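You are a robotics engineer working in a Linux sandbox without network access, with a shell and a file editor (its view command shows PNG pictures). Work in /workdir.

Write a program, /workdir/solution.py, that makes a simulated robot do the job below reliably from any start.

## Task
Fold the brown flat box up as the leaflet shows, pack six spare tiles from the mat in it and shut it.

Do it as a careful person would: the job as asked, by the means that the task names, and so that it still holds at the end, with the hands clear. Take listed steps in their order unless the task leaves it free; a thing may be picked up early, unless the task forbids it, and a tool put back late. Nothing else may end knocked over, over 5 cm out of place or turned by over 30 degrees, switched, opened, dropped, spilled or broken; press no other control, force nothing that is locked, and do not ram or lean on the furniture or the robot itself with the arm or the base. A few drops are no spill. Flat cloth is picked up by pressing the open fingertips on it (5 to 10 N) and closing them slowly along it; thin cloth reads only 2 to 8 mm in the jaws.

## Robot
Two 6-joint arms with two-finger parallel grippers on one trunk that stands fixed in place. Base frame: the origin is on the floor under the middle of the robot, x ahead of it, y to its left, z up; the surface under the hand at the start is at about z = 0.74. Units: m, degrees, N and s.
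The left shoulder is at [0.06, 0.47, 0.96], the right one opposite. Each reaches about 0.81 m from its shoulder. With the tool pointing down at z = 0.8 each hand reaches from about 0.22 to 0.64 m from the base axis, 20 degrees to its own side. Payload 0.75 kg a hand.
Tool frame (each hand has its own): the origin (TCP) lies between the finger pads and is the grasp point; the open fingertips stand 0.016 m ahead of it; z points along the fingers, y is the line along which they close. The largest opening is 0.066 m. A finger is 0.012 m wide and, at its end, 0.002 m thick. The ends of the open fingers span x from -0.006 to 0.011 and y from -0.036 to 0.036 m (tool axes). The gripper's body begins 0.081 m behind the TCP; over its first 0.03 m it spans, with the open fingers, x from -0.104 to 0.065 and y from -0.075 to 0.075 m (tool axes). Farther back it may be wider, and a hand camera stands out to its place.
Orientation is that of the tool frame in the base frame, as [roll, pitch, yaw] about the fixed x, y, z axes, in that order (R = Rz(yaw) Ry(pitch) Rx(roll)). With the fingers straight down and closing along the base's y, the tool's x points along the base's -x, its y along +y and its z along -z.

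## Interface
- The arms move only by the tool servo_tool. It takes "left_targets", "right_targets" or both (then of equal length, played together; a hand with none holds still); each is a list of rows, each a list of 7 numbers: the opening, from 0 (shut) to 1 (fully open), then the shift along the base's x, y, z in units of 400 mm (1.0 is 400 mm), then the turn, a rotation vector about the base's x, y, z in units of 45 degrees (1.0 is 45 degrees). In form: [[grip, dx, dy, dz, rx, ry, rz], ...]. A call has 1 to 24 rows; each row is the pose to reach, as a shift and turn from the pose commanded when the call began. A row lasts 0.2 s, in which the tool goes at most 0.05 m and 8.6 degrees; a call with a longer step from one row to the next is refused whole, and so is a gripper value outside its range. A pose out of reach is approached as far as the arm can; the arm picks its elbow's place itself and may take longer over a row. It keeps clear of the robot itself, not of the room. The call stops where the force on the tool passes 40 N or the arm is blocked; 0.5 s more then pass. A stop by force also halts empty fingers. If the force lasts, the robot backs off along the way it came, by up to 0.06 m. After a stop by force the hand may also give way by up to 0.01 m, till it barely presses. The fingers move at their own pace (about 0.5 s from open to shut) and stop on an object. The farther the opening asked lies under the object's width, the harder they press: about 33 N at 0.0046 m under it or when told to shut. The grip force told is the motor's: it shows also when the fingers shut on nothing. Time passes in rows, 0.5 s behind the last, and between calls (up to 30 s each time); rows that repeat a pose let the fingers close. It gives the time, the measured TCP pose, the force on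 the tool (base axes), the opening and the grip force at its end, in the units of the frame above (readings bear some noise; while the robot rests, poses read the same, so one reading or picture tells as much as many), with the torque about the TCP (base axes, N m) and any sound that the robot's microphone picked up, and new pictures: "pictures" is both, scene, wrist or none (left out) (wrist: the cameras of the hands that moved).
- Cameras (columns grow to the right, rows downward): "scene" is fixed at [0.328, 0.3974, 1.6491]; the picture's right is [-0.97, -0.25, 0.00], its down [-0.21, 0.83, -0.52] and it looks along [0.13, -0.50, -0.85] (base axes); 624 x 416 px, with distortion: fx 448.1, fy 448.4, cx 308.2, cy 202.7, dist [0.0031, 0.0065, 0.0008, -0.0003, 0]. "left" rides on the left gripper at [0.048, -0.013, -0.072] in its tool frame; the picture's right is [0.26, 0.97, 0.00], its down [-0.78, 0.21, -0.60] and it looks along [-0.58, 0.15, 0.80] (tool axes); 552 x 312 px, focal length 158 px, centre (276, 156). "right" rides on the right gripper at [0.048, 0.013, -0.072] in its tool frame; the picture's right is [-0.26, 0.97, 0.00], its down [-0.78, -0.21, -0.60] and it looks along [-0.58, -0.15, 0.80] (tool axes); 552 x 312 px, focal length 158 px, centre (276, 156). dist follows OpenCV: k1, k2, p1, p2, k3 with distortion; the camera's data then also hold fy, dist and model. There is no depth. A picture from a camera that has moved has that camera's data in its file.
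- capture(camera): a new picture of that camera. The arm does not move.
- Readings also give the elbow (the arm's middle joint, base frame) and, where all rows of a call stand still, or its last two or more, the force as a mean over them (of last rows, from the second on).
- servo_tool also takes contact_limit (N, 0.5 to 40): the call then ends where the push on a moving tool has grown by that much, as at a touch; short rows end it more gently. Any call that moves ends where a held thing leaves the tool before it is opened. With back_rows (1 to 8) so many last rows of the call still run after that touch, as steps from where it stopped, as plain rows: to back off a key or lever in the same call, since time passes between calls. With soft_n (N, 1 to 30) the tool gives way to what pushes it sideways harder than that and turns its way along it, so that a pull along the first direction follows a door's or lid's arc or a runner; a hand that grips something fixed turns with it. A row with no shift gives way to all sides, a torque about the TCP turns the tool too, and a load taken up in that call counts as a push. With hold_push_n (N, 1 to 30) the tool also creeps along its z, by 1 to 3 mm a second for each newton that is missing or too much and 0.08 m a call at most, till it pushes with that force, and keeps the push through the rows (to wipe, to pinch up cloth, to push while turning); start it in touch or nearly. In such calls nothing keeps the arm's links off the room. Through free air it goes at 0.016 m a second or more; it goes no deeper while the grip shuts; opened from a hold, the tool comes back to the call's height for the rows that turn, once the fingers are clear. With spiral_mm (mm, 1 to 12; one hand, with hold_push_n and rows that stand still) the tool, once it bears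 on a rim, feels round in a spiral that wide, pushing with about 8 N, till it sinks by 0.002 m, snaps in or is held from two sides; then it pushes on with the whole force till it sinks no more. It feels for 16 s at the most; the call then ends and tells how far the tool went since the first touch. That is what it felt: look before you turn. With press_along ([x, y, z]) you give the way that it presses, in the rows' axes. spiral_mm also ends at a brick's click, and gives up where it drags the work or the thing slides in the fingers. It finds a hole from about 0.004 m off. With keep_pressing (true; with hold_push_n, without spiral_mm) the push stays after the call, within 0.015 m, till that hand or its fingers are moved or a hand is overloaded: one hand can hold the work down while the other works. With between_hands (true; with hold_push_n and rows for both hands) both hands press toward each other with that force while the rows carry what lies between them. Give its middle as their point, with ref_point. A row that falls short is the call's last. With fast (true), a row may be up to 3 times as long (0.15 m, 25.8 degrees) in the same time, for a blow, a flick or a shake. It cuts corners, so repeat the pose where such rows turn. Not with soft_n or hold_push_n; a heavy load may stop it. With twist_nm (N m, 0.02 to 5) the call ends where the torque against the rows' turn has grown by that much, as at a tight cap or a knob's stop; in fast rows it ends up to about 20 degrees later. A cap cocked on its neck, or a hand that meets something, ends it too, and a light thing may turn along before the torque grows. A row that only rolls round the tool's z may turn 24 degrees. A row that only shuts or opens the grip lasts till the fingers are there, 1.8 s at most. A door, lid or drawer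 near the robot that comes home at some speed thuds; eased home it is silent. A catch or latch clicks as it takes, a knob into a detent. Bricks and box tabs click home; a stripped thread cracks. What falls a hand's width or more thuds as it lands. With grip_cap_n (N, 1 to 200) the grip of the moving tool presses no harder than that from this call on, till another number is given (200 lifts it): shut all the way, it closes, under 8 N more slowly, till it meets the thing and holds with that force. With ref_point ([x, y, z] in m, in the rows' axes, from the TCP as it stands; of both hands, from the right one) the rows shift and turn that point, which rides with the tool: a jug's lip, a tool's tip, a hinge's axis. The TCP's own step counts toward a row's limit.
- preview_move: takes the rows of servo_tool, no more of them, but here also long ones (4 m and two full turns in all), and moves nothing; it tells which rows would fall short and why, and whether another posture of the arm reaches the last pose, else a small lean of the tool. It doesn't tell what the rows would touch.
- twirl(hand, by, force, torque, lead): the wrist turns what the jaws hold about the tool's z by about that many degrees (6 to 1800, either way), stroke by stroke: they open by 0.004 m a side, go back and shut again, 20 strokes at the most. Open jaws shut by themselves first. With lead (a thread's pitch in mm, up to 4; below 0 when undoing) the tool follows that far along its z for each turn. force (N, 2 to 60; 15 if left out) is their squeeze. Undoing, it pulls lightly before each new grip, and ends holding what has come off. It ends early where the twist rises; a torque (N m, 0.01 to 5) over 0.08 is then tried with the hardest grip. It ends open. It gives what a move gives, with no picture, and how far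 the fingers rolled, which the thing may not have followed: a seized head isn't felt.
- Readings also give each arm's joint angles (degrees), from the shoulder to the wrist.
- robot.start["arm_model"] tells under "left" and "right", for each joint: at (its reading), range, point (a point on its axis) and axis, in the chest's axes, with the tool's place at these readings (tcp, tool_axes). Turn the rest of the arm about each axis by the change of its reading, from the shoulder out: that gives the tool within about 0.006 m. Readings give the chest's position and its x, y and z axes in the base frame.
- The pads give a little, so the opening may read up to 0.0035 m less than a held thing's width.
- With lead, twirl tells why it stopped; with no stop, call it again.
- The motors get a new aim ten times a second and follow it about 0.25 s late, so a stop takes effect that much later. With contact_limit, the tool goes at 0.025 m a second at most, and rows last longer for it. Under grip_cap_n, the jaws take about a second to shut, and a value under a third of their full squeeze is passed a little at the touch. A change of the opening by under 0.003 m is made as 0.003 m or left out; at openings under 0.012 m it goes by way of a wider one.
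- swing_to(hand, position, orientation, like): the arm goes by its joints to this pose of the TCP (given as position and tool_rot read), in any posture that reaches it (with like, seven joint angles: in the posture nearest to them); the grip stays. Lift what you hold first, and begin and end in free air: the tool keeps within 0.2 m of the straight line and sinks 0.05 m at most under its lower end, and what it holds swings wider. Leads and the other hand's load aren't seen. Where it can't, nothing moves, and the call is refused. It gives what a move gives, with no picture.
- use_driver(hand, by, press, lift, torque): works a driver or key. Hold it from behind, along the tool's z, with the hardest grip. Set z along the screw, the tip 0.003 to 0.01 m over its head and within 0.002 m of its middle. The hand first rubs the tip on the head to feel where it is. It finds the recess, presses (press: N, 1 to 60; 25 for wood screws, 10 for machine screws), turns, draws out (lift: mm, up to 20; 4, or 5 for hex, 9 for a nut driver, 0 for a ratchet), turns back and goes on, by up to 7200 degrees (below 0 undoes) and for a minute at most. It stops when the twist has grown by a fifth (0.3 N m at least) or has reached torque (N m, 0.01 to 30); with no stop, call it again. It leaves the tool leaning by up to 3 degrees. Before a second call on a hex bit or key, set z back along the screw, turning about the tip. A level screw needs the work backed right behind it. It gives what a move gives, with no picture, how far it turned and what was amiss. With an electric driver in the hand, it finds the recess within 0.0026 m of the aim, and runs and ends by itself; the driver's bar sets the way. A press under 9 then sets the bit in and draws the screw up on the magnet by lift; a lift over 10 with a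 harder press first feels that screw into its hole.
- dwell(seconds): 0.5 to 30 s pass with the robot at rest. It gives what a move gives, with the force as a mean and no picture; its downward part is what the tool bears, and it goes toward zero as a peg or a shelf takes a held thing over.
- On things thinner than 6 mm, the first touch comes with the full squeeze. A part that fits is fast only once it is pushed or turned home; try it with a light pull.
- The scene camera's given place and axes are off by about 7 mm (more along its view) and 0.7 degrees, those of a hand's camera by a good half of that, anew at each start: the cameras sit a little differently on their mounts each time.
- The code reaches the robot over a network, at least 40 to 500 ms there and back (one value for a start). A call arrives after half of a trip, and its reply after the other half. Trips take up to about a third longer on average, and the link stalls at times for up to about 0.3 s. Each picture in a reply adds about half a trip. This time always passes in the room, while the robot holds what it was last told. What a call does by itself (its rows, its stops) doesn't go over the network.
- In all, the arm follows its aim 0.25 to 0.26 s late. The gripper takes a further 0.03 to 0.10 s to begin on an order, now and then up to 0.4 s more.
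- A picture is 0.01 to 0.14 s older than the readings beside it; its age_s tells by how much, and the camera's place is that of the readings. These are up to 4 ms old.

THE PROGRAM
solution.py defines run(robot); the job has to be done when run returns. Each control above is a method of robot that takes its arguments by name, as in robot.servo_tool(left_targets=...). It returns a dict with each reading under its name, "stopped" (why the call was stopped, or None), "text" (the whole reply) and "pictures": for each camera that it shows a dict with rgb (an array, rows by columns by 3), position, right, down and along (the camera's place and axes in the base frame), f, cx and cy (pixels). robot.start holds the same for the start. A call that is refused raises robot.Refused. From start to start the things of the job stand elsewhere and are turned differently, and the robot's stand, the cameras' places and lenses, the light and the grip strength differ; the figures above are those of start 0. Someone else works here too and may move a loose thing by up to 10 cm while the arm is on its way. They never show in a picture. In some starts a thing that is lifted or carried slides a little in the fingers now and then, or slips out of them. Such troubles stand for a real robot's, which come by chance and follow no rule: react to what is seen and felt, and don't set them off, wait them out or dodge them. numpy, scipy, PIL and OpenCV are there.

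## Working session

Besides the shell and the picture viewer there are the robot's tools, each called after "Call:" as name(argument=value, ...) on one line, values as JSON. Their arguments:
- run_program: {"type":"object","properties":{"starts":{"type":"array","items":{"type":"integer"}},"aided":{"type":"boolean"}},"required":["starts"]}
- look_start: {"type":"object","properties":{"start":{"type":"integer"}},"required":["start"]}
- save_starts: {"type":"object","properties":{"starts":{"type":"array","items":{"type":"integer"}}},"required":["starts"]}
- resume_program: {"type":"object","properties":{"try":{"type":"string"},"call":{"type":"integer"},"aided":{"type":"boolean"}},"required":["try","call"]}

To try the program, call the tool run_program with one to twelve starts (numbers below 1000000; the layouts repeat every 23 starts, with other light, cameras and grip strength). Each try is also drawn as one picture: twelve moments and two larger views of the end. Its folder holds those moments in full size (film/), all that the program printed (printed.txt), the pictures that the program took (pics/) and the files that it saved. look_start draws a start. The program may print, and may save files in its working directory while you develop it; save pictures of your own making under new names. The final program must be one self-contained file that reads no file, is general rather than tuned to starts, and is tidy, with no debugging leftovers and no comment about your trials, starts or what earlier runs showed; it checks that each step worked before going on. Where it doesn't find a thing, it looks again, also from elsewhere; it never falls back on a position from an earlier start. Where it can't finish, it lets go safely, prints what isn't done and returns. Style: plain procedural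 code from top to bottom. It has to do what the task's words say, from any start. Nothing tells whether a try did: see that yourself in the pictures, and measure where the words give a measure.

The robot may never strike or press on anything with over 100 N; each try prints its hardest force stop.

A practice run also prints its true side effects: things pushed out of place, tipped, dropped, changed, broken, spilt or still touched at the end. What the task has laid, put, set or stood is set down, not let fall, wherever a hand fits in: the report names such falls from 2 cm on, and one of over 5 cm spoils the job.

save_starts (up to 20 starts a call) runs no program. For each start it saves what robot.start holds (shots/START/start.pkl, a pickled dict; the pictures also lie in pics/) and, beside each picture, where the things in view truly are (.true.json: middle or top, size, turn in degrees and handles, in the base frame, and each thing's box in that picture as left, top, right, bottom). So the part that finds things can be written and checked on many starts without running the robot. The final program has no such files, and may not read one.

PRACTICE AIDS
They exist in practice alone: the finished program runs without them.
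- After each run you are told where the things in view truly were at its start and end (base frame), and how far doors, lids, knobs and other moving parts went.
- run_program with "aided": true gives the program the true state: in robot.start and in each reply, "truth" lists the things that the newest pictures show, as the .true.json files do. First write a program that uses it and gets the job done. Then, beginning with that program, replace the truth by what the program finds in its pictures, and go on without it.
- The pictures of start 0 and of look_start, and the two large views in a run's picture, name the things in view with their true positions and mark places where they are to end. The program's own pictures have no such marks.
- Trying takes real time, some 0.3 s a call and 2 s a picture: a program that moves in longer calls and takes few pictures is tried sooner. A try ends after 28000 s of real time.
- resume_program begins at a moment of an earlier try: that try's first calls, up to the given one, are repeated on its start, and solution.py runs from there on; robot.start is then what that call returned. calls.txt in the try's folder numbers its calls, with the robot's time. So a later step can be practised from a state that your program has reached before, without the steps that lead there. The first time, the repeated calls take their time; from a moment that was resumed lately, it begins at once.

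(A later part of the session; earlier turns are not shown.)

```bash
cd /workdir && sed -n 1,330p src/c_job.py
```

```text
# ---------------------------------------------------------------- poses and looks
CAMERA_SIDE = (1, -1)
HOOK = ('rim', 'inner')
WORK = (412, -210, 207)
FRONT_WORK = (388, -205, 210)
ROLL_WORK = (384, -202, 203)


def apart(a, b):
    return np.hypot(a[0] - b[0], a[1] - b[1])


def tool_pose(point, z, y, at=TIP):
    """The hand's pose with its point at on this point, its fingers along z and closing along y."""
    z = unit(z)
    y = unit(np.asarray(y, float) - z * (z @ y))
    R = np.c_[np.cross(y, z), y, z]
    return frame(np.asarray(point, float) - R @ at, R)


def hinge_frame(rig, name):
    """Origin on the middle of the hinge, x along the flap as it lies flat, z up from the panel that carries it."""
    parent, at, axis, _ = PANELS[name]
    out = np.array([-axis[1], axis[0], 0.0])
    return box_pose(rig) @ panel_frames(fold_angles(rig))[parent] @ frame([*at, 0], np.c_[out, np.cross([0, 0, 1], out), [0, 0, 1]])


def across(x, z, axis, flip, gap=0, y=0, skew=0):
    """A hand that closes across a hinge, in the hinge's frame: inner fingertip at x, y, z; at axis 90 upright, over 90 leaning inward."""
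    a = np.radians(axis)
    closing = flip * np.array([-np.sin(a), 0, np.cos(a)])
    return tool_pose([x, y, z], turn(closing * flip * skew) @ [-np.cos(a), 0, -np.sin(a)], closing, TIP + [0, flip * gap / 2, 0])


def fingertip(rig, hand, side=0):
    return apply(true_pose(rig, hand), TIP + [0, side * rig.arms[hand].gap / 2, 0])


def angle_of(rig, name):
    return rig.state[SLOT[name]]


def inspect(rig, hand, shift=3, twist=1.5, guesses=({},), least=0.5, tested=(), **folds):
    """Looks at the box, which may have moved by about this much, with a hand's camera."""
    for name, spread in folds.items():
        doubt(rig, name, spread)
    for scale in (1, 3):
        doubt(rig, 'box', [scale * shift, scale * shift, 0, 0, 0, scale * twist])
        trials = best_of(rig, guesses, {hand: look(rig, hand)}, least, tested)
        if trials:
            return trials
    raise Unfinished('the box was lost from sight')


def shared(hinges, angle):
    return {name: angle / len(hinges) for name in hinges}


def bend_of(rig, hinges):
    return sum(angle_of(rig, name) for name in hinges)


def vantage(rig, hand, hinges, angles, tried):
    """A pose near the hand's present one from which its camera tells best at which of these angles a flap stands.
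    It lies neither past the lid's end, where other things may stand, nor close under the shoulder."""
    arm, now = rig.arms[hand], aimed_pose(rig, hand)
    picture, clear = arm.view
    shapes = [[panel_frames({**fold_angles(rig), **shared(hinges, angle + more)}) for more in (0, 6)] for angle in angles]
    places = [(frames, *piece_places(frames), piece_places(further)[0]) for frames, further in shapes]

    def worth(T):
        view, values = np.linalg.inv(T @ rig.mounts[hand]) @ box_pose(rig), []
        eye, pixels = np.linalg.inv(view)[:3, 3], lambda points: np.clip(project(picture, apply(view, points)), -99, 999)
        for frames, middle, way, up, further in places:
            at = pixels(middle)
            seen = sample(clear, at) * ~hidden(middle, eye, frames)
            along, shift = pixels(middle + way) - at, pixels(further) - at
            swept = np.abs(along[:, 0] * shift[:, 1] - along[:, 1] * shift[:, 0])
            telling = np.minimum(swept / (np.linalg.norm(along, axis=1) + 1e-9), 2.5)
            slant = ((eye - middle) * up).sum(1) / np.linalg.norm(eye - middle, axis=1)
            contrast = np.where(slant < -0.15, 1.5, np.where(slant < 0.15, 0.6, 1))
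            values.append((seen * telling * contrast).sum() + 0.1 * min(seen.sum(), 90))
        return min(values) + np.mean(values)

    steps, low = range(-105, 106, 35), TABLE + 68 - apply(now, TIP)[2]
    poses = [moved(now, [x, y, low + z]) for x in steps for y in steps for z in (0, 40)]
    poses = [T for T in poses if apply(np.linalg.inv(box_pose(rig)) @ T, TIP)[1] < 270 and apart(T[:2, 3], arm.points[1]) > 190]
    for T in sorted(poses, key=worth, reverse=True):
        q, miss = inverse(arm, T, arm.aim)
        untried = all(np.linalg.norm(T[:3, 3] - U[:3, 3]) > 60 for U in tried)
        if miss < 1 and untried and crowding(rig, hand, [q], FULL_GAP) < 30 and strain(arm, [T], q) < 0.6:
            return T
    return now


def measure(rig, hand, hinges, angles, likely, **folds):
    """Finds near which of these angles a flap stands, looking from other places till one angle stands out.
    An angle under the likely one needs more evidence."""
    guesses = [{name: (part, 5) for name, part in shared(hinges, angle).items()} for angle in angles]
    grid, tried = np.arange(-3.0, max(angles) + 20), []
    votes = -np.clip((likely - grid) / 4, 0, 7)
    for _ in range(3):
        tried.append(vantage(rig, hand, hinges, angles, tried))
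        travel(rig, hand, tried[-1], FULL_GAP)
        trials = inspect(rig, hand, 4, 2.5, guesses, tested=hinges, **folds)
        merits = np.array([merit - ((grid - sum(state[SLOT[name]] for name in hinges)) / 4) ** 2 for merit, state, _ in trials])
        votes = votes + np.maximum(merits.max(0), max(merit for merit, *_ in trials) - 5)
        best = votes.argmax()
        _, rig.state, rig.cov = trials[merits[:, best].argmax()]
        if votes[best] - votes[np.abs(grid - grid[best]) > 12].max() > 4:
            break
    if abs(bend_of(rig, hinges) - grid[best]) > 6:
        for name, part in shared(hinges, grid[best]).items():
            believe(rig, name, part, 4)
    note(rig, hand, 'measured %s %.0f (%d looks)' % (hinges[0], bend_of(rig, hinges), len(tried)))  #dev
    return bend_of(rig, hinges)


def park(rig, hand):
    travel(rig, hand, frame([370, 260, 1000] if hand == 'left' else [300, -400, 950], DOWN), FULL_GAP)


def find_box(rig, reach, twist):
    """Searches this far around where the box was, and this far turned: with the scene camera, then from above with a hand's."""
    middle, yaws = rig.state[SLOT['box'][:2]].copy(), rig.state[SLOT['box'][5]] + np.arange(-twist, twist, 3.0)
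    scene = look(rig, 'scene')
    spots = likely_spots(rig, 'scene', scene, middle, reach, yaws) + [rig.state[SLOT['box']][[0, 1, 5]]]
    for x, y in (spots[0][:2], (420, -100), (420, -280), (340, -180)):
        travel(rig, 'right', frame([np.clip(x, 320, 450), np.clip(y, -330, -90), 960], DOWN), FULL_GAP)
        above = look(rig, 'right')
        guesses = [{'box': ([x, y, TABLE, 0, 0, yaw], [14, 14, 0.3, 0.03, 0.03, 2.5]), **shape}
                   for x, y, yaw in spots + likely_spots(rig, 'right', above, middle, reach, yaws) for shape in rig.shapes]
        if best_of(rig, guesses, {'right': above, 'scene': scene}):
            return inspect(rig, 'right')
    raise Unfinished('the box is not in sight')


def place(rig, hand, T, gap=None):
    go(rig, hand, T, gap)
    settle(rig, hand, T)


def insist(rig, goals, extra, within=2.5, rounds=6):
    """Under a light load, commands the hands beyond their goals, each (pose, opening), till the tips are there."""
    for _ in range(rounds):
        glide(rig, {hand: [(moved(T, extra[hand]), gap)] for hand, (T, gap) in goals.items()}, pace=(5, 4))
        misses = {hand: apply(T, TIP) - fingertip(rig, hand) for hand, (T, _) in goals.items()}
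        print('   miss', {k: v@box_pose(rig)[:3,:3] for k,v in misses.items()}, {k: v@box_pose(rig)[:3,:3] for k,v in extra.items()})  #dev
        if max(np.linalg.norm(miss) for miss in misses.values()) < within:
            return
        for hand, miss in misses.items():
            extra[hand] = np.clip(extra[hand] + miss, -22, 22)


def lead(rig, hand, keys, extra=(0, 0, 0)):
    """Takes the fingertips through keys against a light load. Returns how far the command lies beyond them."""
    extra = {hand: np.array(extra, float)}
    for key in keys:
        insist(rig, {hand: key}, extra, 3.2, 3)
        look2(rig, ['right']); note(rig, hand, 'lean')  #dev
    return extra[hand]


def easiest(rig, hand, options, path):
    """The option whose path suits the arm best; of the easy ones, the first."""
    return min(options, key=lambda option: max(0.3, strain(rig.arms[hand], path(option))))


# ---------------------------------------------------------------- sliding the box
def carry_along(rig, before, after):
    """The box has gone along with a hand."""
    B = after @ np.linalg.inv(before) @ box_pose(rig)
    slot = SLOT['box']
    rig.state[slot[:2]] = B[:2, 3]
    rig.state[slot[5]] += rotvec(after[:3, :3] @ before[:3, :3].T)[2]


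def flat_pose(spot):
    return frame([spot[0], spot[1], TABLE], turn([0, 0, spot[2]]))


def way_to(rig, goal):
    now = rig.state[SLOT['box']][[0, 1, 5]]
    way = np.array(goal, float) - now
    way[2] = (way[2] + 180) % 360 - 180
    return now, way


def clear_of_mat(rig, spot):
    """This spot for the box, shifted to the right as far as the front flap needs while it lies flat.
    An arm may hide part of the mat, so all that was ever seen of it counts."""
    if bend_of(rig, HOOK) > 15 or unsure(rig, 'front'):
        return spot
    picture, xs, ys = look(rig, 'scene'), np.arange(240, 600, 4.0), np.arange(-100, 60, 4.0)
    top = from_above(rig, 'scene', picture, redness(picture), xs, ys, MAT_TOP)
    rig.mat |= cv2.erode((top[..., 0] * top[..., 1] < -0.13).astype(np.uint8), np.ones((2, 2)))
    mat = np.argwhere(rig.mat) * 4 + (xs[0], ys[0])
    shift = next((shift for shift in range(0, 48, 4) if (np.linalg.norm(mat - spot[:2] + (0, shift), axis=1) < 205).sum() < 3), 48)
    print('shift', shift)  #dev
    return spot[0], spot[1] - shift, *spot[2:]


def drag_box(rig, goal):
    """Presses two fingertips on the base and drags the blank, unturned, till its middle is at goal."""
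    for _ in range(4):
        now, way = way_to(rig, [*goal, 0])
        if np.linalg.norm(way[:2]) < 45:
            return
        grip = easiest(rig, 'right', [tool_pose([0, 0, THICK], [0, 0, -1], turn([0, 0, a]) @ [1, 0, 0]) for a in range(0, 360, 90)],
                       lambda G: [box_pose(rig) @ G, moved(box_pose(rig) @ G, [*way[:2], 0])])
        travel(rig, 'right', moved(box_pose(rig) @ grip, [0, 0, 70]), 66)
        inspect(rig, 'right')
        start, push = box_pose(rig) @ grip, {'right': ([0, 0, -10], TIP)}
        place(rig, 'right', moved(start, [0, 0, 6]))
        go(rig, 'right', start, push=push, rest=1)
        before, end = true_pose(rig, 'right'), moved(start, [*way_to(rig, [*goal, 0])[1][:2], 0])
        go(rig, 'right', end, pace=(10, 4), push=push)
        carry_along(rig, before, true_pose(rig, 'right'))
        go(rig, 'right', moved(end, [0, 0, 70]))
        inspect(rig, 'right', 3 + 0.05 * np.linalg.norm(way[:2]), 3)
        note(rig, 'right', 'dragged')  #dev
    raise Unfinished('the blank would not slide to its place')


def turning_spot(rig):
    """Where the blank can be turned to its working pose without its lid sweeping into things."""
    _, y, yaw = rig.state[SLOT['box']][[0, 1, 5]]
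    return clear_of_mat(rig, (340, np.clip(y, -270, -200)) if yaw % 360 > 240 else WORK[:2])


def move_box(rig, goal):
    """Pinches the right side, or the left if that is too near the robot, and slides the box to goal: x, y and yaw."""
    goal = clear_of_mat(rig, goal)
    for slack in (1, 1, 1.5, 2.5):
        now, way = way_to(rig, goal)
        if np.linalg.norm(way[:2]) < 10 * slack and abs(way[2]) < 4 * slack:
            return
        via = [(*spot, yaw) for spot in [turning_spot(rig)] for yaw in (now[2], 235)] if now[2] % 360 > 240 else []
        spots = [now + way_to(rig, spot)[1] for spot in (*via, goal)]
        side = 'sideL' if hinge_frame(rig, 'sideR')[0, 3] < 250 and angle_of(rig, 'sideL') > 60 else 'sideR'
        grip = easiest(rig, 'right', [tool_pose([*PANELS[side][1], 25 if rig.packed else 15], [0, 0, -1], [flip, 0, 0]) for flip in CAMERA_SIDE],
                       lambda G: [flat_pose(spot) @ G for spot in (now, *spots)])
        travel(rig, 'right', moved(box_pose(rig) @ grip, [0, 0, 55]), 62)
        inspect(rig, 'right')
        place(rig, 'right', box_pose(rig) @ grip)
        glide(rig, {'right': [(box_pose(rig) @ grip, gap) for gap in (45, 30, 15, 0)]}, rest=2, grip_cap_n=20)
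        before, spots = true_pose(rig, 'right'), [way_to(rig, goal)[0]] + spots
        path = [a + (b - a) * part for a, b in zip(spots, spots[1:]) for part in np.linspace(0, 1, 2 + int(abs(b[2] - a[2]) / 15))[1:]]
        glide(rig, {'right': [(flat_pose(spot) @ grip, 0) for spot in path]}, pace=(10, 4))
        carry_along(rig, before, true_pose(rig, 'right'))
        end = flat_pose(path[-1]) @ grip
        glide(rig, {'right': [(end, 20), (end, 40), (end, 62), (end, 62), (moved(end, [0, 0, 55]), 62)]})
        inspect(rig, 'right', 5, 4, **{side: 1 if bend_of(rig, HOOK) < 165 else 0})
        note(rig, 'right', 'moved')  #dev
    raise Unfinished('the box would not slide to its place')


# ---------------------------------------------------------------- holding the box
def hold_down(rig, hand, spot, lean):
    """Presses the shut fingertips on the flat card at spot, the hand leaning toward the lid by so many degrees."""
    along = turn([-lean, 0, 0]) @ [0, 0, -1]
    grip = easiest(rig, hand, [tool_pose([*spot, THICK], along, closing) for closing in ([1, 0, 0], [-1, 0, 0], [0, 1, 0], [0, -1, 0])],
                   lambda G: [box_pose(rig) @ G])
    travel(rig, hand, moved(box_pose(rig) @ grip, [0, 0, 65]), FULL_GAP)
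    inspect(rig, hand)
    go(rig, hand, aimed_pose(rig, hand), 0, rest=2, grip_cap_n=20)
    place(rig, hand, moved(box_pose(rig) @ grip, [0, 0, 6]))
    go(rig, hand, box_pose(rig) @ grip, push={hand: ([0, 0, -10], TIP)}, rest=1)


def let_go(rig, hand, gap=None, rise=70):
    if gap is not None:
        go(rig, hand, aimed_pose(rig, hand), gap, rest=3)
    go(rig, hand, moved(aimed_pose(rig, hand), [0, 0, rise]))


# ---------------------------------------------------------------- creases
STEEP = 134
# A crease springs back whole from a bend of up to ELASTIC, and keeps this share of what goes beyond.
ELASTIC, KEPT = 11.6, 0.585


def lever(rig, tool, keys, pace=(5, 3), **options):
    """Goes through keys of (axis, expected gap, opening asked)
    while the right hand's inner fingertip presses on the card inside the hinge."""
    arm, (flip, skew) = rig.arms['right'], tool.stance
    poses = [(tool.hinge @ across(-tool.inset, 1.5, axis, flip, gap, skew=skew * max(0, axis - 95) / 37), asked) for axis, gap, asked in keys]
    glide(rig, {'right': poses}, pace=pace, rest=1, push={'right': (tool.hinge[:3, :3] @ tool.push, TIP + [0, flip * arm.gap / 2, 0])}, **options)
    felt = arm.force @ tool.hinge[:3, :3]
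    tool.push = tool.push + 0.6 * (felt - np.clip(felt, [-8, -8, tool.press - 3], [13, 8, tool.press + 3]))


def jaw_gap(inset, length, axis, angle):
    """The opening at which the jaws hold a flap at this angle."""
    a, b = np.radians(axis), np.radians(angle)
    return np.where(b < a, inset * np.sin(a) + length * np.sin(np.minimum(a - b, np.pi / 2)) + 2, inset * np.sin(b) / np.cos(b - a))


def take_edge(rig, tool, axis, span):
    """Sets the fingertips down on either side of a hinge and shuts them on the flap's edge."""
    tool.push, tool.press, wide = np.array([0, 0, -10.0]), 18, min(FULL_GAP, span + 12)
    lever(rig, tool, [(axis, wide, wide)], grip_cap_n=9)
    lever(rig, tool, [(axis, span, span - 3), (axis, span, span - 9)])
    note(rig, 'right', 'shut')  #dev


def leave_edge(rig, tool, axis):
    tool.push = np.array([0, 0, -1.0])
    lever(rig, tool, [(axis, rig.arms['right'].gap, rig.arms['right'].grip), (axis - 4, FULL_GAP, FULL_GAP)], (6, 4))
    go(rig, 'right', tool.hinge @ across(-tool.inset, 7, 92, tool.stance[0], FULL_GAP))


def level_axis(span):
    """The lean at which one fingertip is on the card and the other just touches the table."""
    return 89.6 - np.degrees(THICK / span)


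def break_crease(rig, tool, axis, clamp):
    """Keeps the edge clamped and tips it up, a little at a time, past the point where the crease gives. Returns the lean reached."""
    arm, tool.press = rig.arms['right'], 26
    tool.push += [0, 0, -6]
    lever(rig, tool, [(axis + 1, arm.gap, arm.gap - 3)])
    asked = arm.gap - clamp / 2.4 - 1.5
    for axis in axis + 1 + 4 * np.arange(1, 6):
        lever(rig, tool, [(axis - 4, arm.gap, asked), (axis, arm.gap, asked)], grip_cap_n=clamp)
        note(rig, 'right', 'tipped')  #dev
    return axis
```

```bash
cd /workdir && sed -n 330,622p src/c_job.py
```

```text
def fold_over(rig, tool, axis, least):
    """Leans the hand and shuts the jaws step by step on the edge, down to this opening. Returns the lean reached."""
    arm, tool.press = rig.arms['right'], 24
    for _ in range(12):
        axis, gap = min(STEEP, axis + 9), arm.gap
        asked = max(least, gap - 11) if axis == STEEP else min(gap - 6, max(least, gap - 11))
        lever(rig, tool, [(axis, max(0, gap - 3), asked)], grip_cap_n=9)
        note(rig, 'right', 'lean')  #dev
        if arm.gap < 2 or (axis == STEEP and gap - arm.gap < 2):
            break
    return axis


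def lever_path(hinge, stance):
    return [hinge @ across(-20, 0, axis, stance[0], 40, skew=stance[1] * (axis - 95) / 37) for axis in (90, STEEP)]


def lever_stance(rig, name):
    return easiest(rig, 'right', [(flip, skew) for skew in (0, 20, -20) for flip in CAMERA_SIDE], lambda s: lever_path(hinge_frame(rig, name), s))


def crease_flap(rig, hinges, length, wanted, slack, clamp=14, folds=0):
    """With one fingertip inside a hinge and the other at the flap's edge, levers the flap up, stroke by stroke,
    till the jaws can shut on it and fold it so far over that it comes to rest at the wanted angle.
    It is folded over at least so many times."""
    name, stance, aim = hinges[0], lever_stance(rig, hinges[0]), wanted
    pose = lambda inset, z, axis=90: hinge_frame(rig, name) @ across(-inset, z, axis, stance[0], FULL_GAP)
    angles = range(0, wanted + 26, 11)
    travel(rig, 'right', pose(12, 70), FULL_GAP)
    inspect(rig, 'right')
    angle = bend_of(rig, hinges) and measure(rig, 'right', hinges, angles, bend_of(rig, hinges) - 6)
    for _ in range(9):
        folds -= int(angle > wanted - 14)
        if angle > wanted - slack and folds <= 0:
            return
        reach = aim / KEPT + ELASTIC * len(hinges)
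        last_inset = max(24, (length * np.sin(np.radians(reach - STEEP)) + 3) / np.sin(np.radians(STEEP)))
        inset = min(last_inset, FULL_GAP - 5 - length * np.cos(np.radians(angle)))
        axis = level_axis(inset + length) if angle < 8 else 89
        go(rig, 'right', pose(inset, 55, axis), FULL_GAP)
        place(rig, 'right', pose(inset, 20, axis))
        inspect(rig, 'right', 1, 0.5)
        place(rig, 'right', pose(inset, 7, axis))
        tool = SimpleNamespace(hinge=hinge_frame(rig, name), stance=stance, inset=inset)
        believe(rig, name, max(angle_of(rig, name), 10), UNKNOWN)
        try:
            take_edge(rig, tool, axis, inset + length * np.cos(np.radians(angle)))
            if angle < 14:
                axis = break_crease(rig, tool, axis, clamp)
            least = float(jaw_gap(inset, length, STEEP, reach)) - 3 if reach < STEEP else 0
            leave_edge(rig, tool, fold_over(rig, tool, axis, least))
        except Unfinished:
            print('   STOPPED', rig.robot.n)  #dev
            go(rig, 'right', moved(true_pose(rig, 'right'), [0, 0, 8]), min(FULL_GAP, rig.arms['right'].gap + 12), rest=2)
            go(rig, 'right', pose(inset, 12), FULL_GAP, pace=(6, 4))
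        go(rig, 'right', pose(inset, 55))
        angle = measure(rig, 'right', hinges, angles, min(angle + 14, wanted - 8))
        if angle < 8:
            clamp += 2
        if inset == last_inset and angle > min(60, wanted - 14):
            aim += 0.6 * (wanted - angle)
    raise Unfinished('the %s would not take a crease' % name)


def crease_side(rig, name):
    """Folded over twice, a side stands so near upright that the inner wall later passes over its ear."""
    crease_flap(rig, [name], 43.5, 82, 5, folds=2)


def at_ear(name, roll, z, flip):
    """The hand on an ear that is rolled in this far, in the box's frame."""
    sx, sy = (1 if name[-1] == 'R' else -1), (1 if name[0] == 'b' else -1)
    hinge = frame([sx * 101.5, sy * 70.7, z], turn([0, 0, sx * sy * roll]))
    return hinge @ tool_pose([0, sy * 39, 0], [0, 0, -1], [flip, 0, 0])


def crease_ear(rig, name):
    """Pinches an ear from above near its end and rolls it in so far that it comes to rest square to its side."""
    pose, top = lambda roll, z, flip: box_pose(rig) @ at_ear(name, roll, z, flip), 163
    look_again = lambda likely: measure(rig, 'right', [name], range(0, 90, 14), likely, **{PANELS[name][0]: 2})
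    if unsure(rig, name):
        travel(rig, 'right', pose(45, 75, 1), FULL_GAP)
        look_again(0)
    for _ in range(3):
        if angle_of(rig, name) > 78:
            return
        flip = easiest(rig, 'right', CAMERA_SIDE, lambda f: [pose(roll, 25, f) for roll in np.linspace(0, top, 5)])
        start = max(0, angle_of(rig, name))
        travel(rig, 'right', pose(start, 70, flip), 50)
        inspect(rig, 'right')
        place(rig, 'right', pose(start, 25, flip))
        believe(rig, name, 84, UNKNOWN)
        glide(rig, {'right': [(pose(start, 25, flip), gap) for gap in (30, 15, 0)]}, rest=2, grip_cap_n=25)
        note(rig, 'right', 'pinched')  #dev
        glide(rig, {'right': [(pose(roll, 25, flip), 0) for roll in np.linspace(start, top, 12)[1:]]}, pace=(10, 7), rest=1)
        note(rig, 'right', 'rolled')  #dev
        held = pinching(rig, 'right')
        release = (145, 0), (125, 0), (105, 0), (88, 0), (88, 25), (88, 50)
        glide(rig, {'right': [(pose(roll, 25, flip), gap) for roll, gap in release]}, pace=(10, 7), rest=1)
        go(rig, 'right', pose(88, 75, flip))
        look_again(80 if held else start)
    raise Unfinished('an ear would not take a crease')


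def crease_ears(rig, side, x):
    """The left hand holds the blank down while the right creases the two ears of a side."""
    park(rig, 'right')
    hold_down(rig, 'left', (x, -148), -38)
    for name in ('bear' + side, 'fear' + side):
        crease_ear(rig, name)
    let_go(rig, 'left')
    park(rig, 'left')


# ---------------------------------------------------------------- the front wall
def polar(radius, angle, centre=(0, 0)):
    return centre[0] + radius * np.cos(np.radians(angle)), centre[1] + radius * np.sin(np.radians(angle))


# Strokes of the left hand: keys of (x, z, axis, opening) for the lower fingertip in the hinge's frame.
REACH_UNDER = [(101, 7, 56, 66), (82, 8, 56, 66), (62, 13, 55, 66), (56, 18, 54, 50)]
LIFT = [(*polar(20, axis, polar(43, front)), axis, 0) for front, axis in ((0, 54), (16, 57), (32, 61), (48, 65), (62, 68))]
ROLL = [(100, 18, 56, 35), (74, 12, 55, 35), (54, 23, 54, 35), (37, 29, 54, 35), (23, 30, 54, 40), (13, 28, 54, 40), (8, 22, 54, 40), (6, 19, 54, 40)]
HOLDING_SPOT = (20, -10)
UNROLLED = dict(front=(45, UNKNOWN), rim=(58, 8), inner=(10, 8), fearL=(82, 2), fearR=(82, 2), sideL=(80, 3), sideR=(80, 3))
LAID_OVER = [dict(front=(front, 4), rim=(88, 3), inner=(98 - front, 3)) for front in (64, 74, 84)]
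ROLLED = dict(front=(89, 1), rim=(80, 4), inner=(100, 4), fearL=(90, 0.01), fearR=(90, 0.01), sideL=(89, 0.01), sideR=(89, 0.01))


def front_stroke(rig, keys, y):
    """The left hand's poses and openings for the keys of a stroke, at y along the front wall's hinge."""
    hinge = hinge_frame(rig, 'front')
    pose = lambda key, skew: hinge @ across(*key[:3], -1, -key[3], y=y, skew=skew)
    skew = easiest(rig, 'left', (0, 12, -12), lambda skew: [pose(key, skew) for key in (ROLL[0], ROLL[-1], LIFT[0], LIFT[-1])])
    return [(pose(key, skew), key[3]) for key in keys]


def pinching(rig, hand):
    return 1.2 < rig.arms[hand].gap < 6


def lift_front(rig):
    """While the right hand holds the base, the left pinches the raised inner wall and lifts the front wall by it."""
    stroke = lambda *keys: front_stroke(rig, keys, 0)
    hold_down(rig, 'right', HOLDING_SPOT, 31)
    travel(rig, 'left', *stroke((95, 55, 58, 66))[0])
    inspect(rig, 'left')
    place(rig, 'left', *stroke(REACH_UNDER[0])[0])
    extra = lead(rig, 'left', stroke(*REACH_UNDER[1:]))
    glide(rig, {'left': [(moved(T, extra), gap) for T, gap in stroke((*LIFT[0][:3], 25), LIFT[0])]}, rest=4, grip_cap_n=15)
    look2(rig, ['right']); note(rig, 'left', 'pinched')  #dev
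    if rig.arms['left'].gap > 1.2:
        believe(rig, 'front', 30, UNKNOWN)
        lead(rig, 'left', stroke(*LIFT[1:]), extra)
        look2(rig, ['right']); note(rig, 'left', 'lifted')  #dev
    lifted = pinching(rig, 'left')
    release = stroke(*[(*LIFT[2][:3], gap) for gap in (0, 20, 40, 40)], (85, 95, 61, 40))
    glide(rig, {'left': release[0 if lifted else 2:]}, pace=(10, 4))
    park(rig, 'left')
    let_go(rig, 'right')
    look2(rig, ['right']); note(rig, 'left', 'let go')  #dev
    return lifted


def raise_front(rig):
    """Creases the inner wall till the left hand can get under it, and lifts the front wall by it."""
    for count in range(4):
        move_box(rig, FRONT_WORK)
        if not unsure(rig, 'front'):
            crease_flap(rig, HOOK, 47.8, 38 + 8 * count, 16)
            move_box(rig, FRONT_WORK)
        if lift_front(rig):
            return
    raise Unfinished('the front wall would not rise')


def curl_hook(rig):
    """Pinches the inner wall and the rim down to their root, and curls them inward."""
    flip, skew = lever_stance(rig, 'front')

    def pose(front, axis, gap, out=0):
        x, z = polar(out, axis, polar(40, front))
        return hinge_frame(rig, 'front') @ across(x, z, axis, flip, skew=skew * max(0, axis - 95) / 37), gap

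    for axis in (75, 85, 70):
        travel(rig, 'right', *pose(23, axis, FULL_GAP, 72))
        inspect(rig, 'right')
        place(rig, 'right', *pose(23, axis, 56))
        glide(rig, {'right': [pose(23, axis, gap) for gap in (40, 25, 10, 0)]}, rest=4, grip_cap_n=28)
        look2(rig, ['right']); note(rig, 'right', 'deep')  #dev
        held = rig.arms['right'].gap > 1.2
        if held:
            glide(rig, {'right': [pose(*key, 0) for key in np.linspace((23, axis), (27, STEEP), 5)[1:]]}, pace=(6, 4), push={'right': ([0, 0, -7], TIP)}, rest=2)
            look2(rig, ['right']); note(rig, 'right', 'curled')  #dev
            held, axis = pinching(rig, 'right'), 110
            glide(rig, {'right': [pose(35, 122, 0), pose(40, axis, 0)]}, pace=(10, 4))
        glide(rig, {'right': [pose(40, axis, gap, out) for gap, out in ((20, 0), (40, 0), (40, 62))]}, pace=(10, 4))
        look2(rig, ['right']); note(rig, 'right', 'released')  #dev
        if held:
            return believe(rig, 'rim', 58, 8)
    raise Unfinished('the rim would not take a crease')


def assume(rig, shape):
    for name, belief in shape.items():
        believe(rig, name, *belief)


def roll_hook(rig, short):
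    """The left hand pushes the front wall up, lays the inner wall on the ears and keeps it there; the right holds on.
    A first stroke softens the crease, so that the second does not drag the ears inward."""
    stroke = lambda *keys: front_stroke(rig, [(max(x, ROLL[-1][0] + short), *rest) for x, *rest in keys], -50)
    hold_down(rig, 'right', HOLDING_SPOT, 31)
    travel(rig, 'left', *stroke((115, 55, 58, 66))[0])
    inspect(rig, 'left')
    place(rig, 'left', *stroke(ROLL[0])[0])
    lead(rig, 'left', stroke(*ROLL[1:-1]))
    glide(rig, {'left': stroke(*ROLL[-2:1:-1])}, pace=(8, 4))
    extra = lead(rig, 'left', stroke(*ROLL[3:]))
    glide(rig, {'left': [(moved(T, extra), gap) for T, gap in stroke(*[(*ROLL[-1][:3], gap) for gap in (30, 20)])]}, rest=3, grip_cap_n=10)
    look2(rig, ['right', 'left']); note(rig, 'left', 'gripping')  #dev
    assume(rig, dict(LAID_OVER[-1], sideL=(91, 0.01), sideR=(91, 0.01), fearL=(100, UNKNOWN), fearR=(100, UNKNOWN)))
    let_go(rig, 'right')


def squeeze_wall(rig, shapes=({},)):
    """The right hand comes down astride the front wall and squeezes the inner wall to it. Returns whether that lies close."""
    def pose(y, z, gap, lean=(0, 8)):
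        along = turn([*lean, 0]) @ [0, 0, -1]
        return box_pose(rig) @ tool_pose([55, y, z], along, [0, 1, 0], TIP - [0, gap / 2, 0]), gap

    arm = rig.arms['right']
    travel(rig, 'right', *pose(-95, 75, FULL_GAP))
    inspect(rig, 'right', 4, 2, shapes)
    outer, down = max(-46, apply(panel_frames(fold_angles(rig))['inner'], [0, -165, 0])[1]) - 60, {'right': ([0, 0, -2], TIP)}
    place(rig, 'right', *pose(outer, 56, 55))
    for y, z, gap in ((outer, 35, 55), (outer / 2 - 42, 26, 47), (-83, 17, 34), (-81, 4, 30)):
        go(rig, 'right', *pose(y, z, gap), pace=(6, 4), push=down, grip_cap_n=200)
        look2(rig, ['right']); note(rig, 'right', 'down')  #dev
        astride = fingertip(rig, 'right')[2] < TABLE + z + 10
        if not astride or arm.force[2] > 20:
            break
    astride = astride and z < 10
    if astride:
        glide(rig, {'right': [pose(-78, 4, gap) for gap in (28, 22, 16, 8, 0)]}, push=down, rest=3)
    look2(rig, ['right']); note(rig, 'right', 'squeezed')  #dev
    go(rig, 'left', aimed_pose(rig, 'left'), 50, rest=2)
    go(rig, 'left', aimed_pose(rig, 'left') @ frame([0, 0, -70]))
    park(rig, 'left')
    for _ in range(6):
        if astride and arm.gap > 9.5:
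            with suppress(Unfinished):
                glide(rig, {'right': [pose(-78, 4, 0, (lean, -1)) for lean in (-8, -8, -8, 12, 12, 12, 0)]}, push=down, rest=2)
            look2(rig, ['right']); note(rig, 'right', 'rocked')  #dev
    close = astride and 5 < arm.gap <= 11
    let_go(rig, 'right', min(FULL_GAP, arm.gap + 24))
    return close


def fold_front(rig):
    """Rolls the inner wall over the ears and down into the box."""
    for short in (1, 4, 7, 2, 10):
        assume(rig, UNROLLED)
        move_box(rig, ROLL_WORK)
        roll_hook(rig, short)
        rolled = squeeze_wall(rig, LAID_OVER)
        assume(rig, ROLLED if rolled else UNROLLED)
        doubt(rig, 'box', [8, 8, 0, 0, 0, 3])
        if rolled:
            return
    raise Unfinished('the inner wall would not roll over')


def seat_tabs(rig):
    """Presses on the rim till the inner wall's tabs click into their slots."""
    pose = lambda z, flip: box_pose(rig) @ tool_pose([0, -69.5, z], [0, 0, -1], [flip, 0, 0])
    flip = easiest(rig, 'right', CAMERA_SIDE, lambda f: [pose(50, f)])
    for force in (16, 20, 24):
        travel(rig, 'right', pose(85, flip), FULL_GAP)
        inspect(rig, 'right', 5, 3)
        note(rig, 'right', 'above rim')  #dev
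        place(rig, 'right', pose(54, flip))
        go(rig, 'right', pose(46, flip), push={'right': ([0, 0, -force], TIP)}, rest=3)
        note(rig, 'right', 'pressed')  #dev
        go(rig, 'right', pose(85, flip))
        note(rig, 'right', 'let go')  #dev
        if rig.clicks >= 2:
            return assume(rig, dict(front=(89.5, 0.01), rim=(87, 0.01), inner=(93, 0.01)))
        if not squeeze_wall(rig):
            fold_front(rig)
    raise Unfinished('the tabs would not click into their slots')
```

```bash
cd /workdir && cat lv.py && cat ed.py && cat exp_sab2.py && cat exp.py && cat src/dev.py
```

```text
import re,sys,glob,copy
from fits import *
import solution as S
from multiprocessing import Pool
np.set_printoptions(precision=1,suppress=True,linewidth=200)
def cases(d):
    txt=open(d+'/log.txt').read()
    offs=[int(n) for n in re.findall(r'(?m)^(\d+) t\d+ left off',txt)]; leans=[int(n) for n in re.findall(r'(?m)^(\d+) t\d+ leaned',txt)]
    if not offs: return []
    try: rig,L=openrun(d)
    except Exception as ex: return []
    rig.robot=None; out=[]
    for off in offs[:2]:
        lean=max(n for n in leans if n<off)
        seq=[e for e in L if lean<e['n']<=off]
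        caps=[e for e in seq if e['name']=='capture']
        if len(caps)<4 or caps[-1]['k']['camera']!='right': continue
        first,second,right=caps[0],caps[-3],caps[-1]
        if first is second or 'after' not in second: continue
        b=[t for c in caps[::-1] for t in c['r'].get('truth',[]) if t['name']=='brown flat box']
        if not b: continue
        true=np.array([*np.array(b[0]['centre'][:2])*1000,b[0]['yaw']])
        def insp(cam,e,shift,twist,guesses=({},),**folds):
            for k,v in folds.items(): doubt(rig,k,v)
            for sc in (1,3):
                doubt(rig,'box',[sc*shift,sc*shift,0,0,0,sc*twist])
                del S.DEBUG[:]
                t=S._best_of(rig,guesses,{cam:e['r']['pictures'][cam]})
                if t: return max(S.DEBUG,key=lambda d:d[0])[2][1]
            return 0
        def onward():
            for e in seq:
                if first['n']<e['n']<second['n'] and 'left_position' in e['r']: take_reply(rig,e['r'])
        row=[]
        for v in VARS:
            restore(rig,first); s=SLOT['box']; rig.cov[s,s]-=np.square([5,5,0,0,0,2]); q=[]
            if v==0: q.append(insp('left',first,5,2))
            if v in (1,2,4): q.append(insp('right',right,4,1.5))
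            if v==1: q.append(insp('left',first,1.5,.7))
            if v==4: q.append(insp('left',first,3,1))
            if v in (3,5):
                B=box_pose(rig); rig.state[:2]=apply(B,[2.5,-6,0])[:2]; rig.state[5]+=1
                q.append(insp('left',first,3,1) if v==3 else insp('right',right,3,1))
            onward(); q.append(insp('left',second,2,1,wingL=4))
            err=true-rig.state[[0,1,5]]; err[2]=(err[2]+180)%360-180
            row.append((err,q))
        out.append((d[5:],off,row))
    return out
VARS=[int(c) for c in sys.argv[1]]
D=sorted(sum((glob.glob('runs/%s_*'%r) for r in sys.argv[2:]),[]))
R=sum(Pool(6).map(cases,D),[])
for d,off,row in R: print('%-13s %4d'%(d,off),' | '.join('%+3.0f %+3.0f %+4.1f %-11s'%(*e,'/'.join('%02d'%(100*x) for x in q))+('*' if abs(e[2])>2.5 else ' ') for e,q in row))
for k,v in enumerate(VARS): print(v,'bad',sum(abs(r[2][k][0][2])>2.5 for r in R),'of',len(R),'mean q',np.mean([r[2][k][1][-1] for r in R]).round(3))
def sub(f,a,b):
    s=open(f).read(); assert s.count(a)==1,(f,a,s.count(a)); open(f,'w').write(s.replace(a,b))
import os
START=int(os.getcwd().split('start')[-1]) if 'start' in os.getcwd() else 0
TRIES=8
N=None
# (x, y, height) of a release in the box frame; SHOVE: after which check the box is slid by the right hand without the program being told
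PLAN={500:[(54,8,6),N,N,N,(56,-40,6)],501:[N,N,N,(56,-54,58),N,N,(0,-56,58)],502:[N,(-54,10,6),N,N,N,(0,-58,60),N,(-56,-38,6)],
      503:[(69,40,6),N,N,(71,-18,6),N,(-68,-28,6)],504:[N,N,N,N,(-5,-56,58),N,(-50,-58,58)],505:[N,N,(0,20,6),N,N,N,(-50,-55,58)],
      242:[(54,8,6),N,(-30,-30,6),N,N,(56,-40,6)],255:[N,N,N,(56,-57,58)]}.get(START,[])
def SABOTAGE(rig,hand,pick,lay):
    if hand=='left' or not PLAN or lay[2,3]>TABLE+32 or inside(rig,pick[:2,3]): return
    s=PLAN.pop(0); print('SABOTAGE',s)
    if s is None: return
    T=lay.copy(); T[:2,3]=apply(box_pose(rig),[*s[:2],0])[:2]
    glide(rig,{hand:[(moved(U,[0,0,68]),0) for U in (pick,T)]+[(moved(T,[0,0,s[2]]),0)]})
    rig.carrying=False
    go(rig,hand,aimed_pose(rig,hand),56,rest=3); go(rig,hand,moved(aimed_pose(rig,hand),[0,0,60]))
    raise Unfinished('sabotage')
def experiment(rig):
    if START in (506,507):
        steps(rig,0,12)
        try: move_box(rig,(325,-170,211) if START==506 else (318,-200,222))
        except Unfinished as e: print('shove',e)
        stand_clear(rig)
        print('sideR x',hinge_frame(rig,'sideR')[0,3])
        steps(rig,12)
    else: steps(rig)
def experiment(rig):
    steps(rig)


# ---- dev
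import pickle
np.set_printoptions(precision=1,suppress=True,linewidth=170)
LOG=[]; RESUME=None
import builtins; say=builtins.print; OUT=[]
def print(*a):
    if not OUT: OUT.append(open('log.txt','w') if LOG or RUNNING else __import__('sys').stdout)
    say(*a,file=OUT[0],flush=True)
    if str(a[0]).startswith(('FAILED','UNFIN')): say(*a)
RUNNING=[]
SHORT={'right side':'sideR','left side':'sideL','right front ear':'fearR','left front ear':'fearL','right back ear':'bearR','left back ear':'bearL','front wall':'front','wall top':'rim','inner wall':'inner','back wall':'back','lid':'lid','lid flap':'tuck','right lid wing':'wingR','left lid wing':'wingL'}
def truth(rig):
    T={t['name'].replace('brown flat box','').strip():t for t in rig.reply.get('truth',[])}
    return T.get(''),{SHORT.get(k,k):t['now'] for k,t in T.items() if 'now' in t}
def cheat(rig,s=2):
    b,a=truth(rig)
    believe(rig,'box',[b['centre'][0]*1000,b['centre'][1]*1000,740,0,0,b['yaw']],[s,s,.2,.03,.03,s/3])
def tipof(rig,h,s=0):
    return apply(np.linalg.inv(box_pose(rig))@true_pose(rig,h),TIP+[0,s*rig.arms[h].gap/2,0])
def show(rig,h,tag=''):
    b,a=truth(rig); r=rig.reply
    print(rig.robot.n,tag,'F',rig.arms[h].force@box_pose(rig)[:3,:3],'gap %.1f/%.0f'%(rig.arms[h].gap,r[h+'_grasp_force']),'tips',tipof(rig,h,1),tipof(rig,h,-1),
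          ' '.join('%s=%.0f'%(k,v) for k,v in a.items() if abs(v)>.6),
          ('box',(np.array(b['centre'])*1000-rig.state[:3]).round().tolist(),round((b['yaw']-rig.state[5]+180)%360-180),b['tilt']) if b else '')
def flush():
    while LOG:
        e=LOG.pop(0)
        for p in e['r'].get('pictures',{}).values(): p.pop('prepared',None)
        pickle.dump(e,RUNNING[0]); RUNNING[0].flush()
class Spy:
    def __init__(s,robot): s.r=robot; s.start=robot.start; s.n=0; s.Refused=robot.Refused; s.rig=None
    def __getattr__(s,name):
        def f(**k):
            r=getattr(s.r,name)(**k); s.n+=1
            ex=[l for l in r['text'].split('\n') if not l.startswith(('left_','right_','chest','t:','left joints','right joints','stops so'))]
            if ex and name!='capture': print('  call',s.n,' | '.join(ex)[:260])
            g=s.rig
            flush()
            LOG.append(dict(n=s.n,name=name,k=k,r=r,state=g.state.copy(),cov=g.cov.astype(np.float32) if r.get('pictures') else None,arms={h:dict(command=a.command,aim=a.aim,lag=a.lag,trail=a.trail.copy(),grip=a.grip) for h,a in g.arms.items()}))
            return r
        return f
DEBUG=[]; FIX=False; _best_of=best_of
def best_of(rig,guesses,pictures,least=.5,tested=()):
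    del DEBUG[:]; before=rig.state.copy(),rig.cov.copy(); ok=_best_of(rig,guesses,pictures,least,tested)
    if rig.robot is None or not LOG: return ok
    e=LOG[-1]; rig.reply={**rig.reply,'truth':e['r'].get('truth',[])}; b,a=truth(rig); top=max(DEBUG,key=lambda d:d[0])
    e.update(after=rig.state.copy(),fit=top[2],truth=(b,a),guesses=guesses); bad=[]
    if not ok: print('   NOFIT',rig.robot.n,top[2])
    for k,v in a.items():
        if k in HOOK and (not all(h in a for h in HOOK) or abs(a['rim']+a['inner']-bend_of(rig,HOOK))<10): continue
        if k in SLOT and abs(v-rig.state[SLOT[k]])>8 and rig.cov[SLOT[k],SLOT[k]]>.05 and not unsure(rig,k) and ok:
            print('   FIX',rig.robot.n,k,round(v),round(rig.state[SLOT[k]]))
            if FIX: believe(rig,k,v,3)
    if ok and b and 'box' not in guesses[0] and (np.linalg.norm(np.array(b['centre'][:2])*1000-rig.state[:2])>22 or abs((b['yaw']-rig.state[5]+180)%360-180)>6):
        print('   FIX box',rig.robot.n,np.array(b['centre'][:2])*1000-rig.state[:2],(b['yaw']-rig.state[5]+180)%360-180,top[2])
    return ok
def steps(rig,a=0,b=99):
    for i,(name,step,*args) in list(enumerate(STEPS))[a:b]:
        mark(rig,'STEP %d %s t%.0f'%(i,name,rig.reply['t'])); amiss=attempt(rig,step,*args,tries=TRIES)
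        if amiss: print('FAILED',name,amiss); break
    mark(rig,'t%.0f'%rig.reply['t']); attempt(rig,stand_clear)
TRIES=3
def run(robot):
    spy=Spy(robot); RUNNING.append(open('log.pkl','wb')); pickle.dump(robot.start,RUNNING[0])
    if RESUME:
        import glob
        rig=pickle.load(open(glob.glob('/workdir/runs/%s*/mark%d.pkl'%RESUME)[0],'rb')); rig.robot=spy; spy.n=RESUME[1]; rig.__dict__.setdefault('shapes',[{}])
    else: rig=set_up(spy)
    spy.rig=rig
    try: experiment(rig)
    except Unfinished as e: print('UNFINISHED',e)
    finally:
        mark(rig,'end'); flush()
def lean(azim,tilt,roll=0): return turn([0,0,azim])@turn([0,-tilt,0])@DOWN@turn([0,0,roll])
def pose(point,z,y,at=TIP):
    z=unit(z); y=unit(np.asarray(y,float)-z*(z@y)); R=np.c_[np.cross(y,z),y,z]
    return frame(np.asarray(point,float)-R@at,R)
def hinge(rig,name):
    """frame: origin on the hinge's middle, x out along the flap when flat, z up, in the world"""
    parent,at,axis,_=PANELS[name]; out=np.array([-axis[1],axis[0],0.])
    return box_pose(rig)@panel_frames(fold_angles(rig))[parent]@frame([*at,0],np.c_[out,np.cross([0,0,1],out),[0,0,1]])
def hp(x,z,axis,flip,gap=0,y=0):
    """hand in hinge frame; axis = angle of the hand's back from the flat flap's direction; tip at gap/2 toward the inside"""
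    a=np.radians(axis); return pose([x,y,z],[-np.cos(a),0,-np.sin(a)],flip*np.array([-np.sin(a),0,np.cos(a)]),TIP+[0,flip*gap/2,0])
def mark(rig,tag=''):
    r=rig.robot; rig.robot=None; pickle.dump(rig,open('mark%d.pkl'%r.n,'wb')); rig.robot=r; tag is None or print('MARK',r.n,tag)
def note(rig,h,tag=''):
    if tag not in ('lean','shut','deep','curled','tipped','pinched','rolled','gripped','lowered'): mark(rig,None)
    b,a=truth(rig); r=rig.reply; e=fold_angles(rig)
    print(rig.robot.n,'t%.0f'%r['t'],tag,'F',(rig.arms[h].force@box_pose(rig)[:3,:3]).round().astype(int),'gap %.1f/%.0f'%(rig.arms[h].gap,r[h+'_grasp_force']),'tip',tipof(rig,h).round().astype(int),
          ' '.join('%s=%.0f(%.0f)'%(k,v,e[k]) for k,v in a.items() if k in e and (abs(v)>1.5 or abs(e[k])>3) and (abs(v-SEEN.get(k,(0,0))[0])>2 or abs(e[k]-SEEN.get(k,(0,0))[1])>2)),
          'box%s%+d t%s'%((np.array(b['centre'][:2])*1000-rig.state[:2]).round().astype(int),round((b['yaw']-rig.state[5]+180)%360-180),b['tilt']) if b else '')
    SEEN.update({k:(v,e[k]) for k,v in a.items() if k in e})
SEEN={}
def begin(rig):
    cheat(rig)
    for k in HANDS: see_fingers(rig,k,rig.robot.start['pictures'][k])
    park(rig,'left')
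def tilenote(rig):
    B=np.linalg.inv(box_pose(rig)); T=[(*apply(B,np.array(t['centre'])*1000).round().astype(int).tolist(),t.get('tilt')) for t in LOG[-1]['r'].get('truth',[]) if 'tile' in t['name']]
    print(rig.robot.n,' slot ',len(rig.packed),'seen',[(*apply(B,[*t[:2],0])[:2].round().astype(int).tolist(),*'U'*int(t[3]==UPSET)) for t in rig.tiles],'true',[t for t in T if abs(t[0])<150 and abs(t[1])<120]); mark(rig,None)
def SABOTAGE(*a): pass
def SABOTAGE2(*a): pass
def look2(rig,cams=('scene',)):
    T={}
    for cam in cams:
        look(rig,cam); T.update({t['name']:t for t in LOG[-1]['r'].get('truth',[])})
    rig.reply={**rig.reply,'truth':list(T.values())}
```

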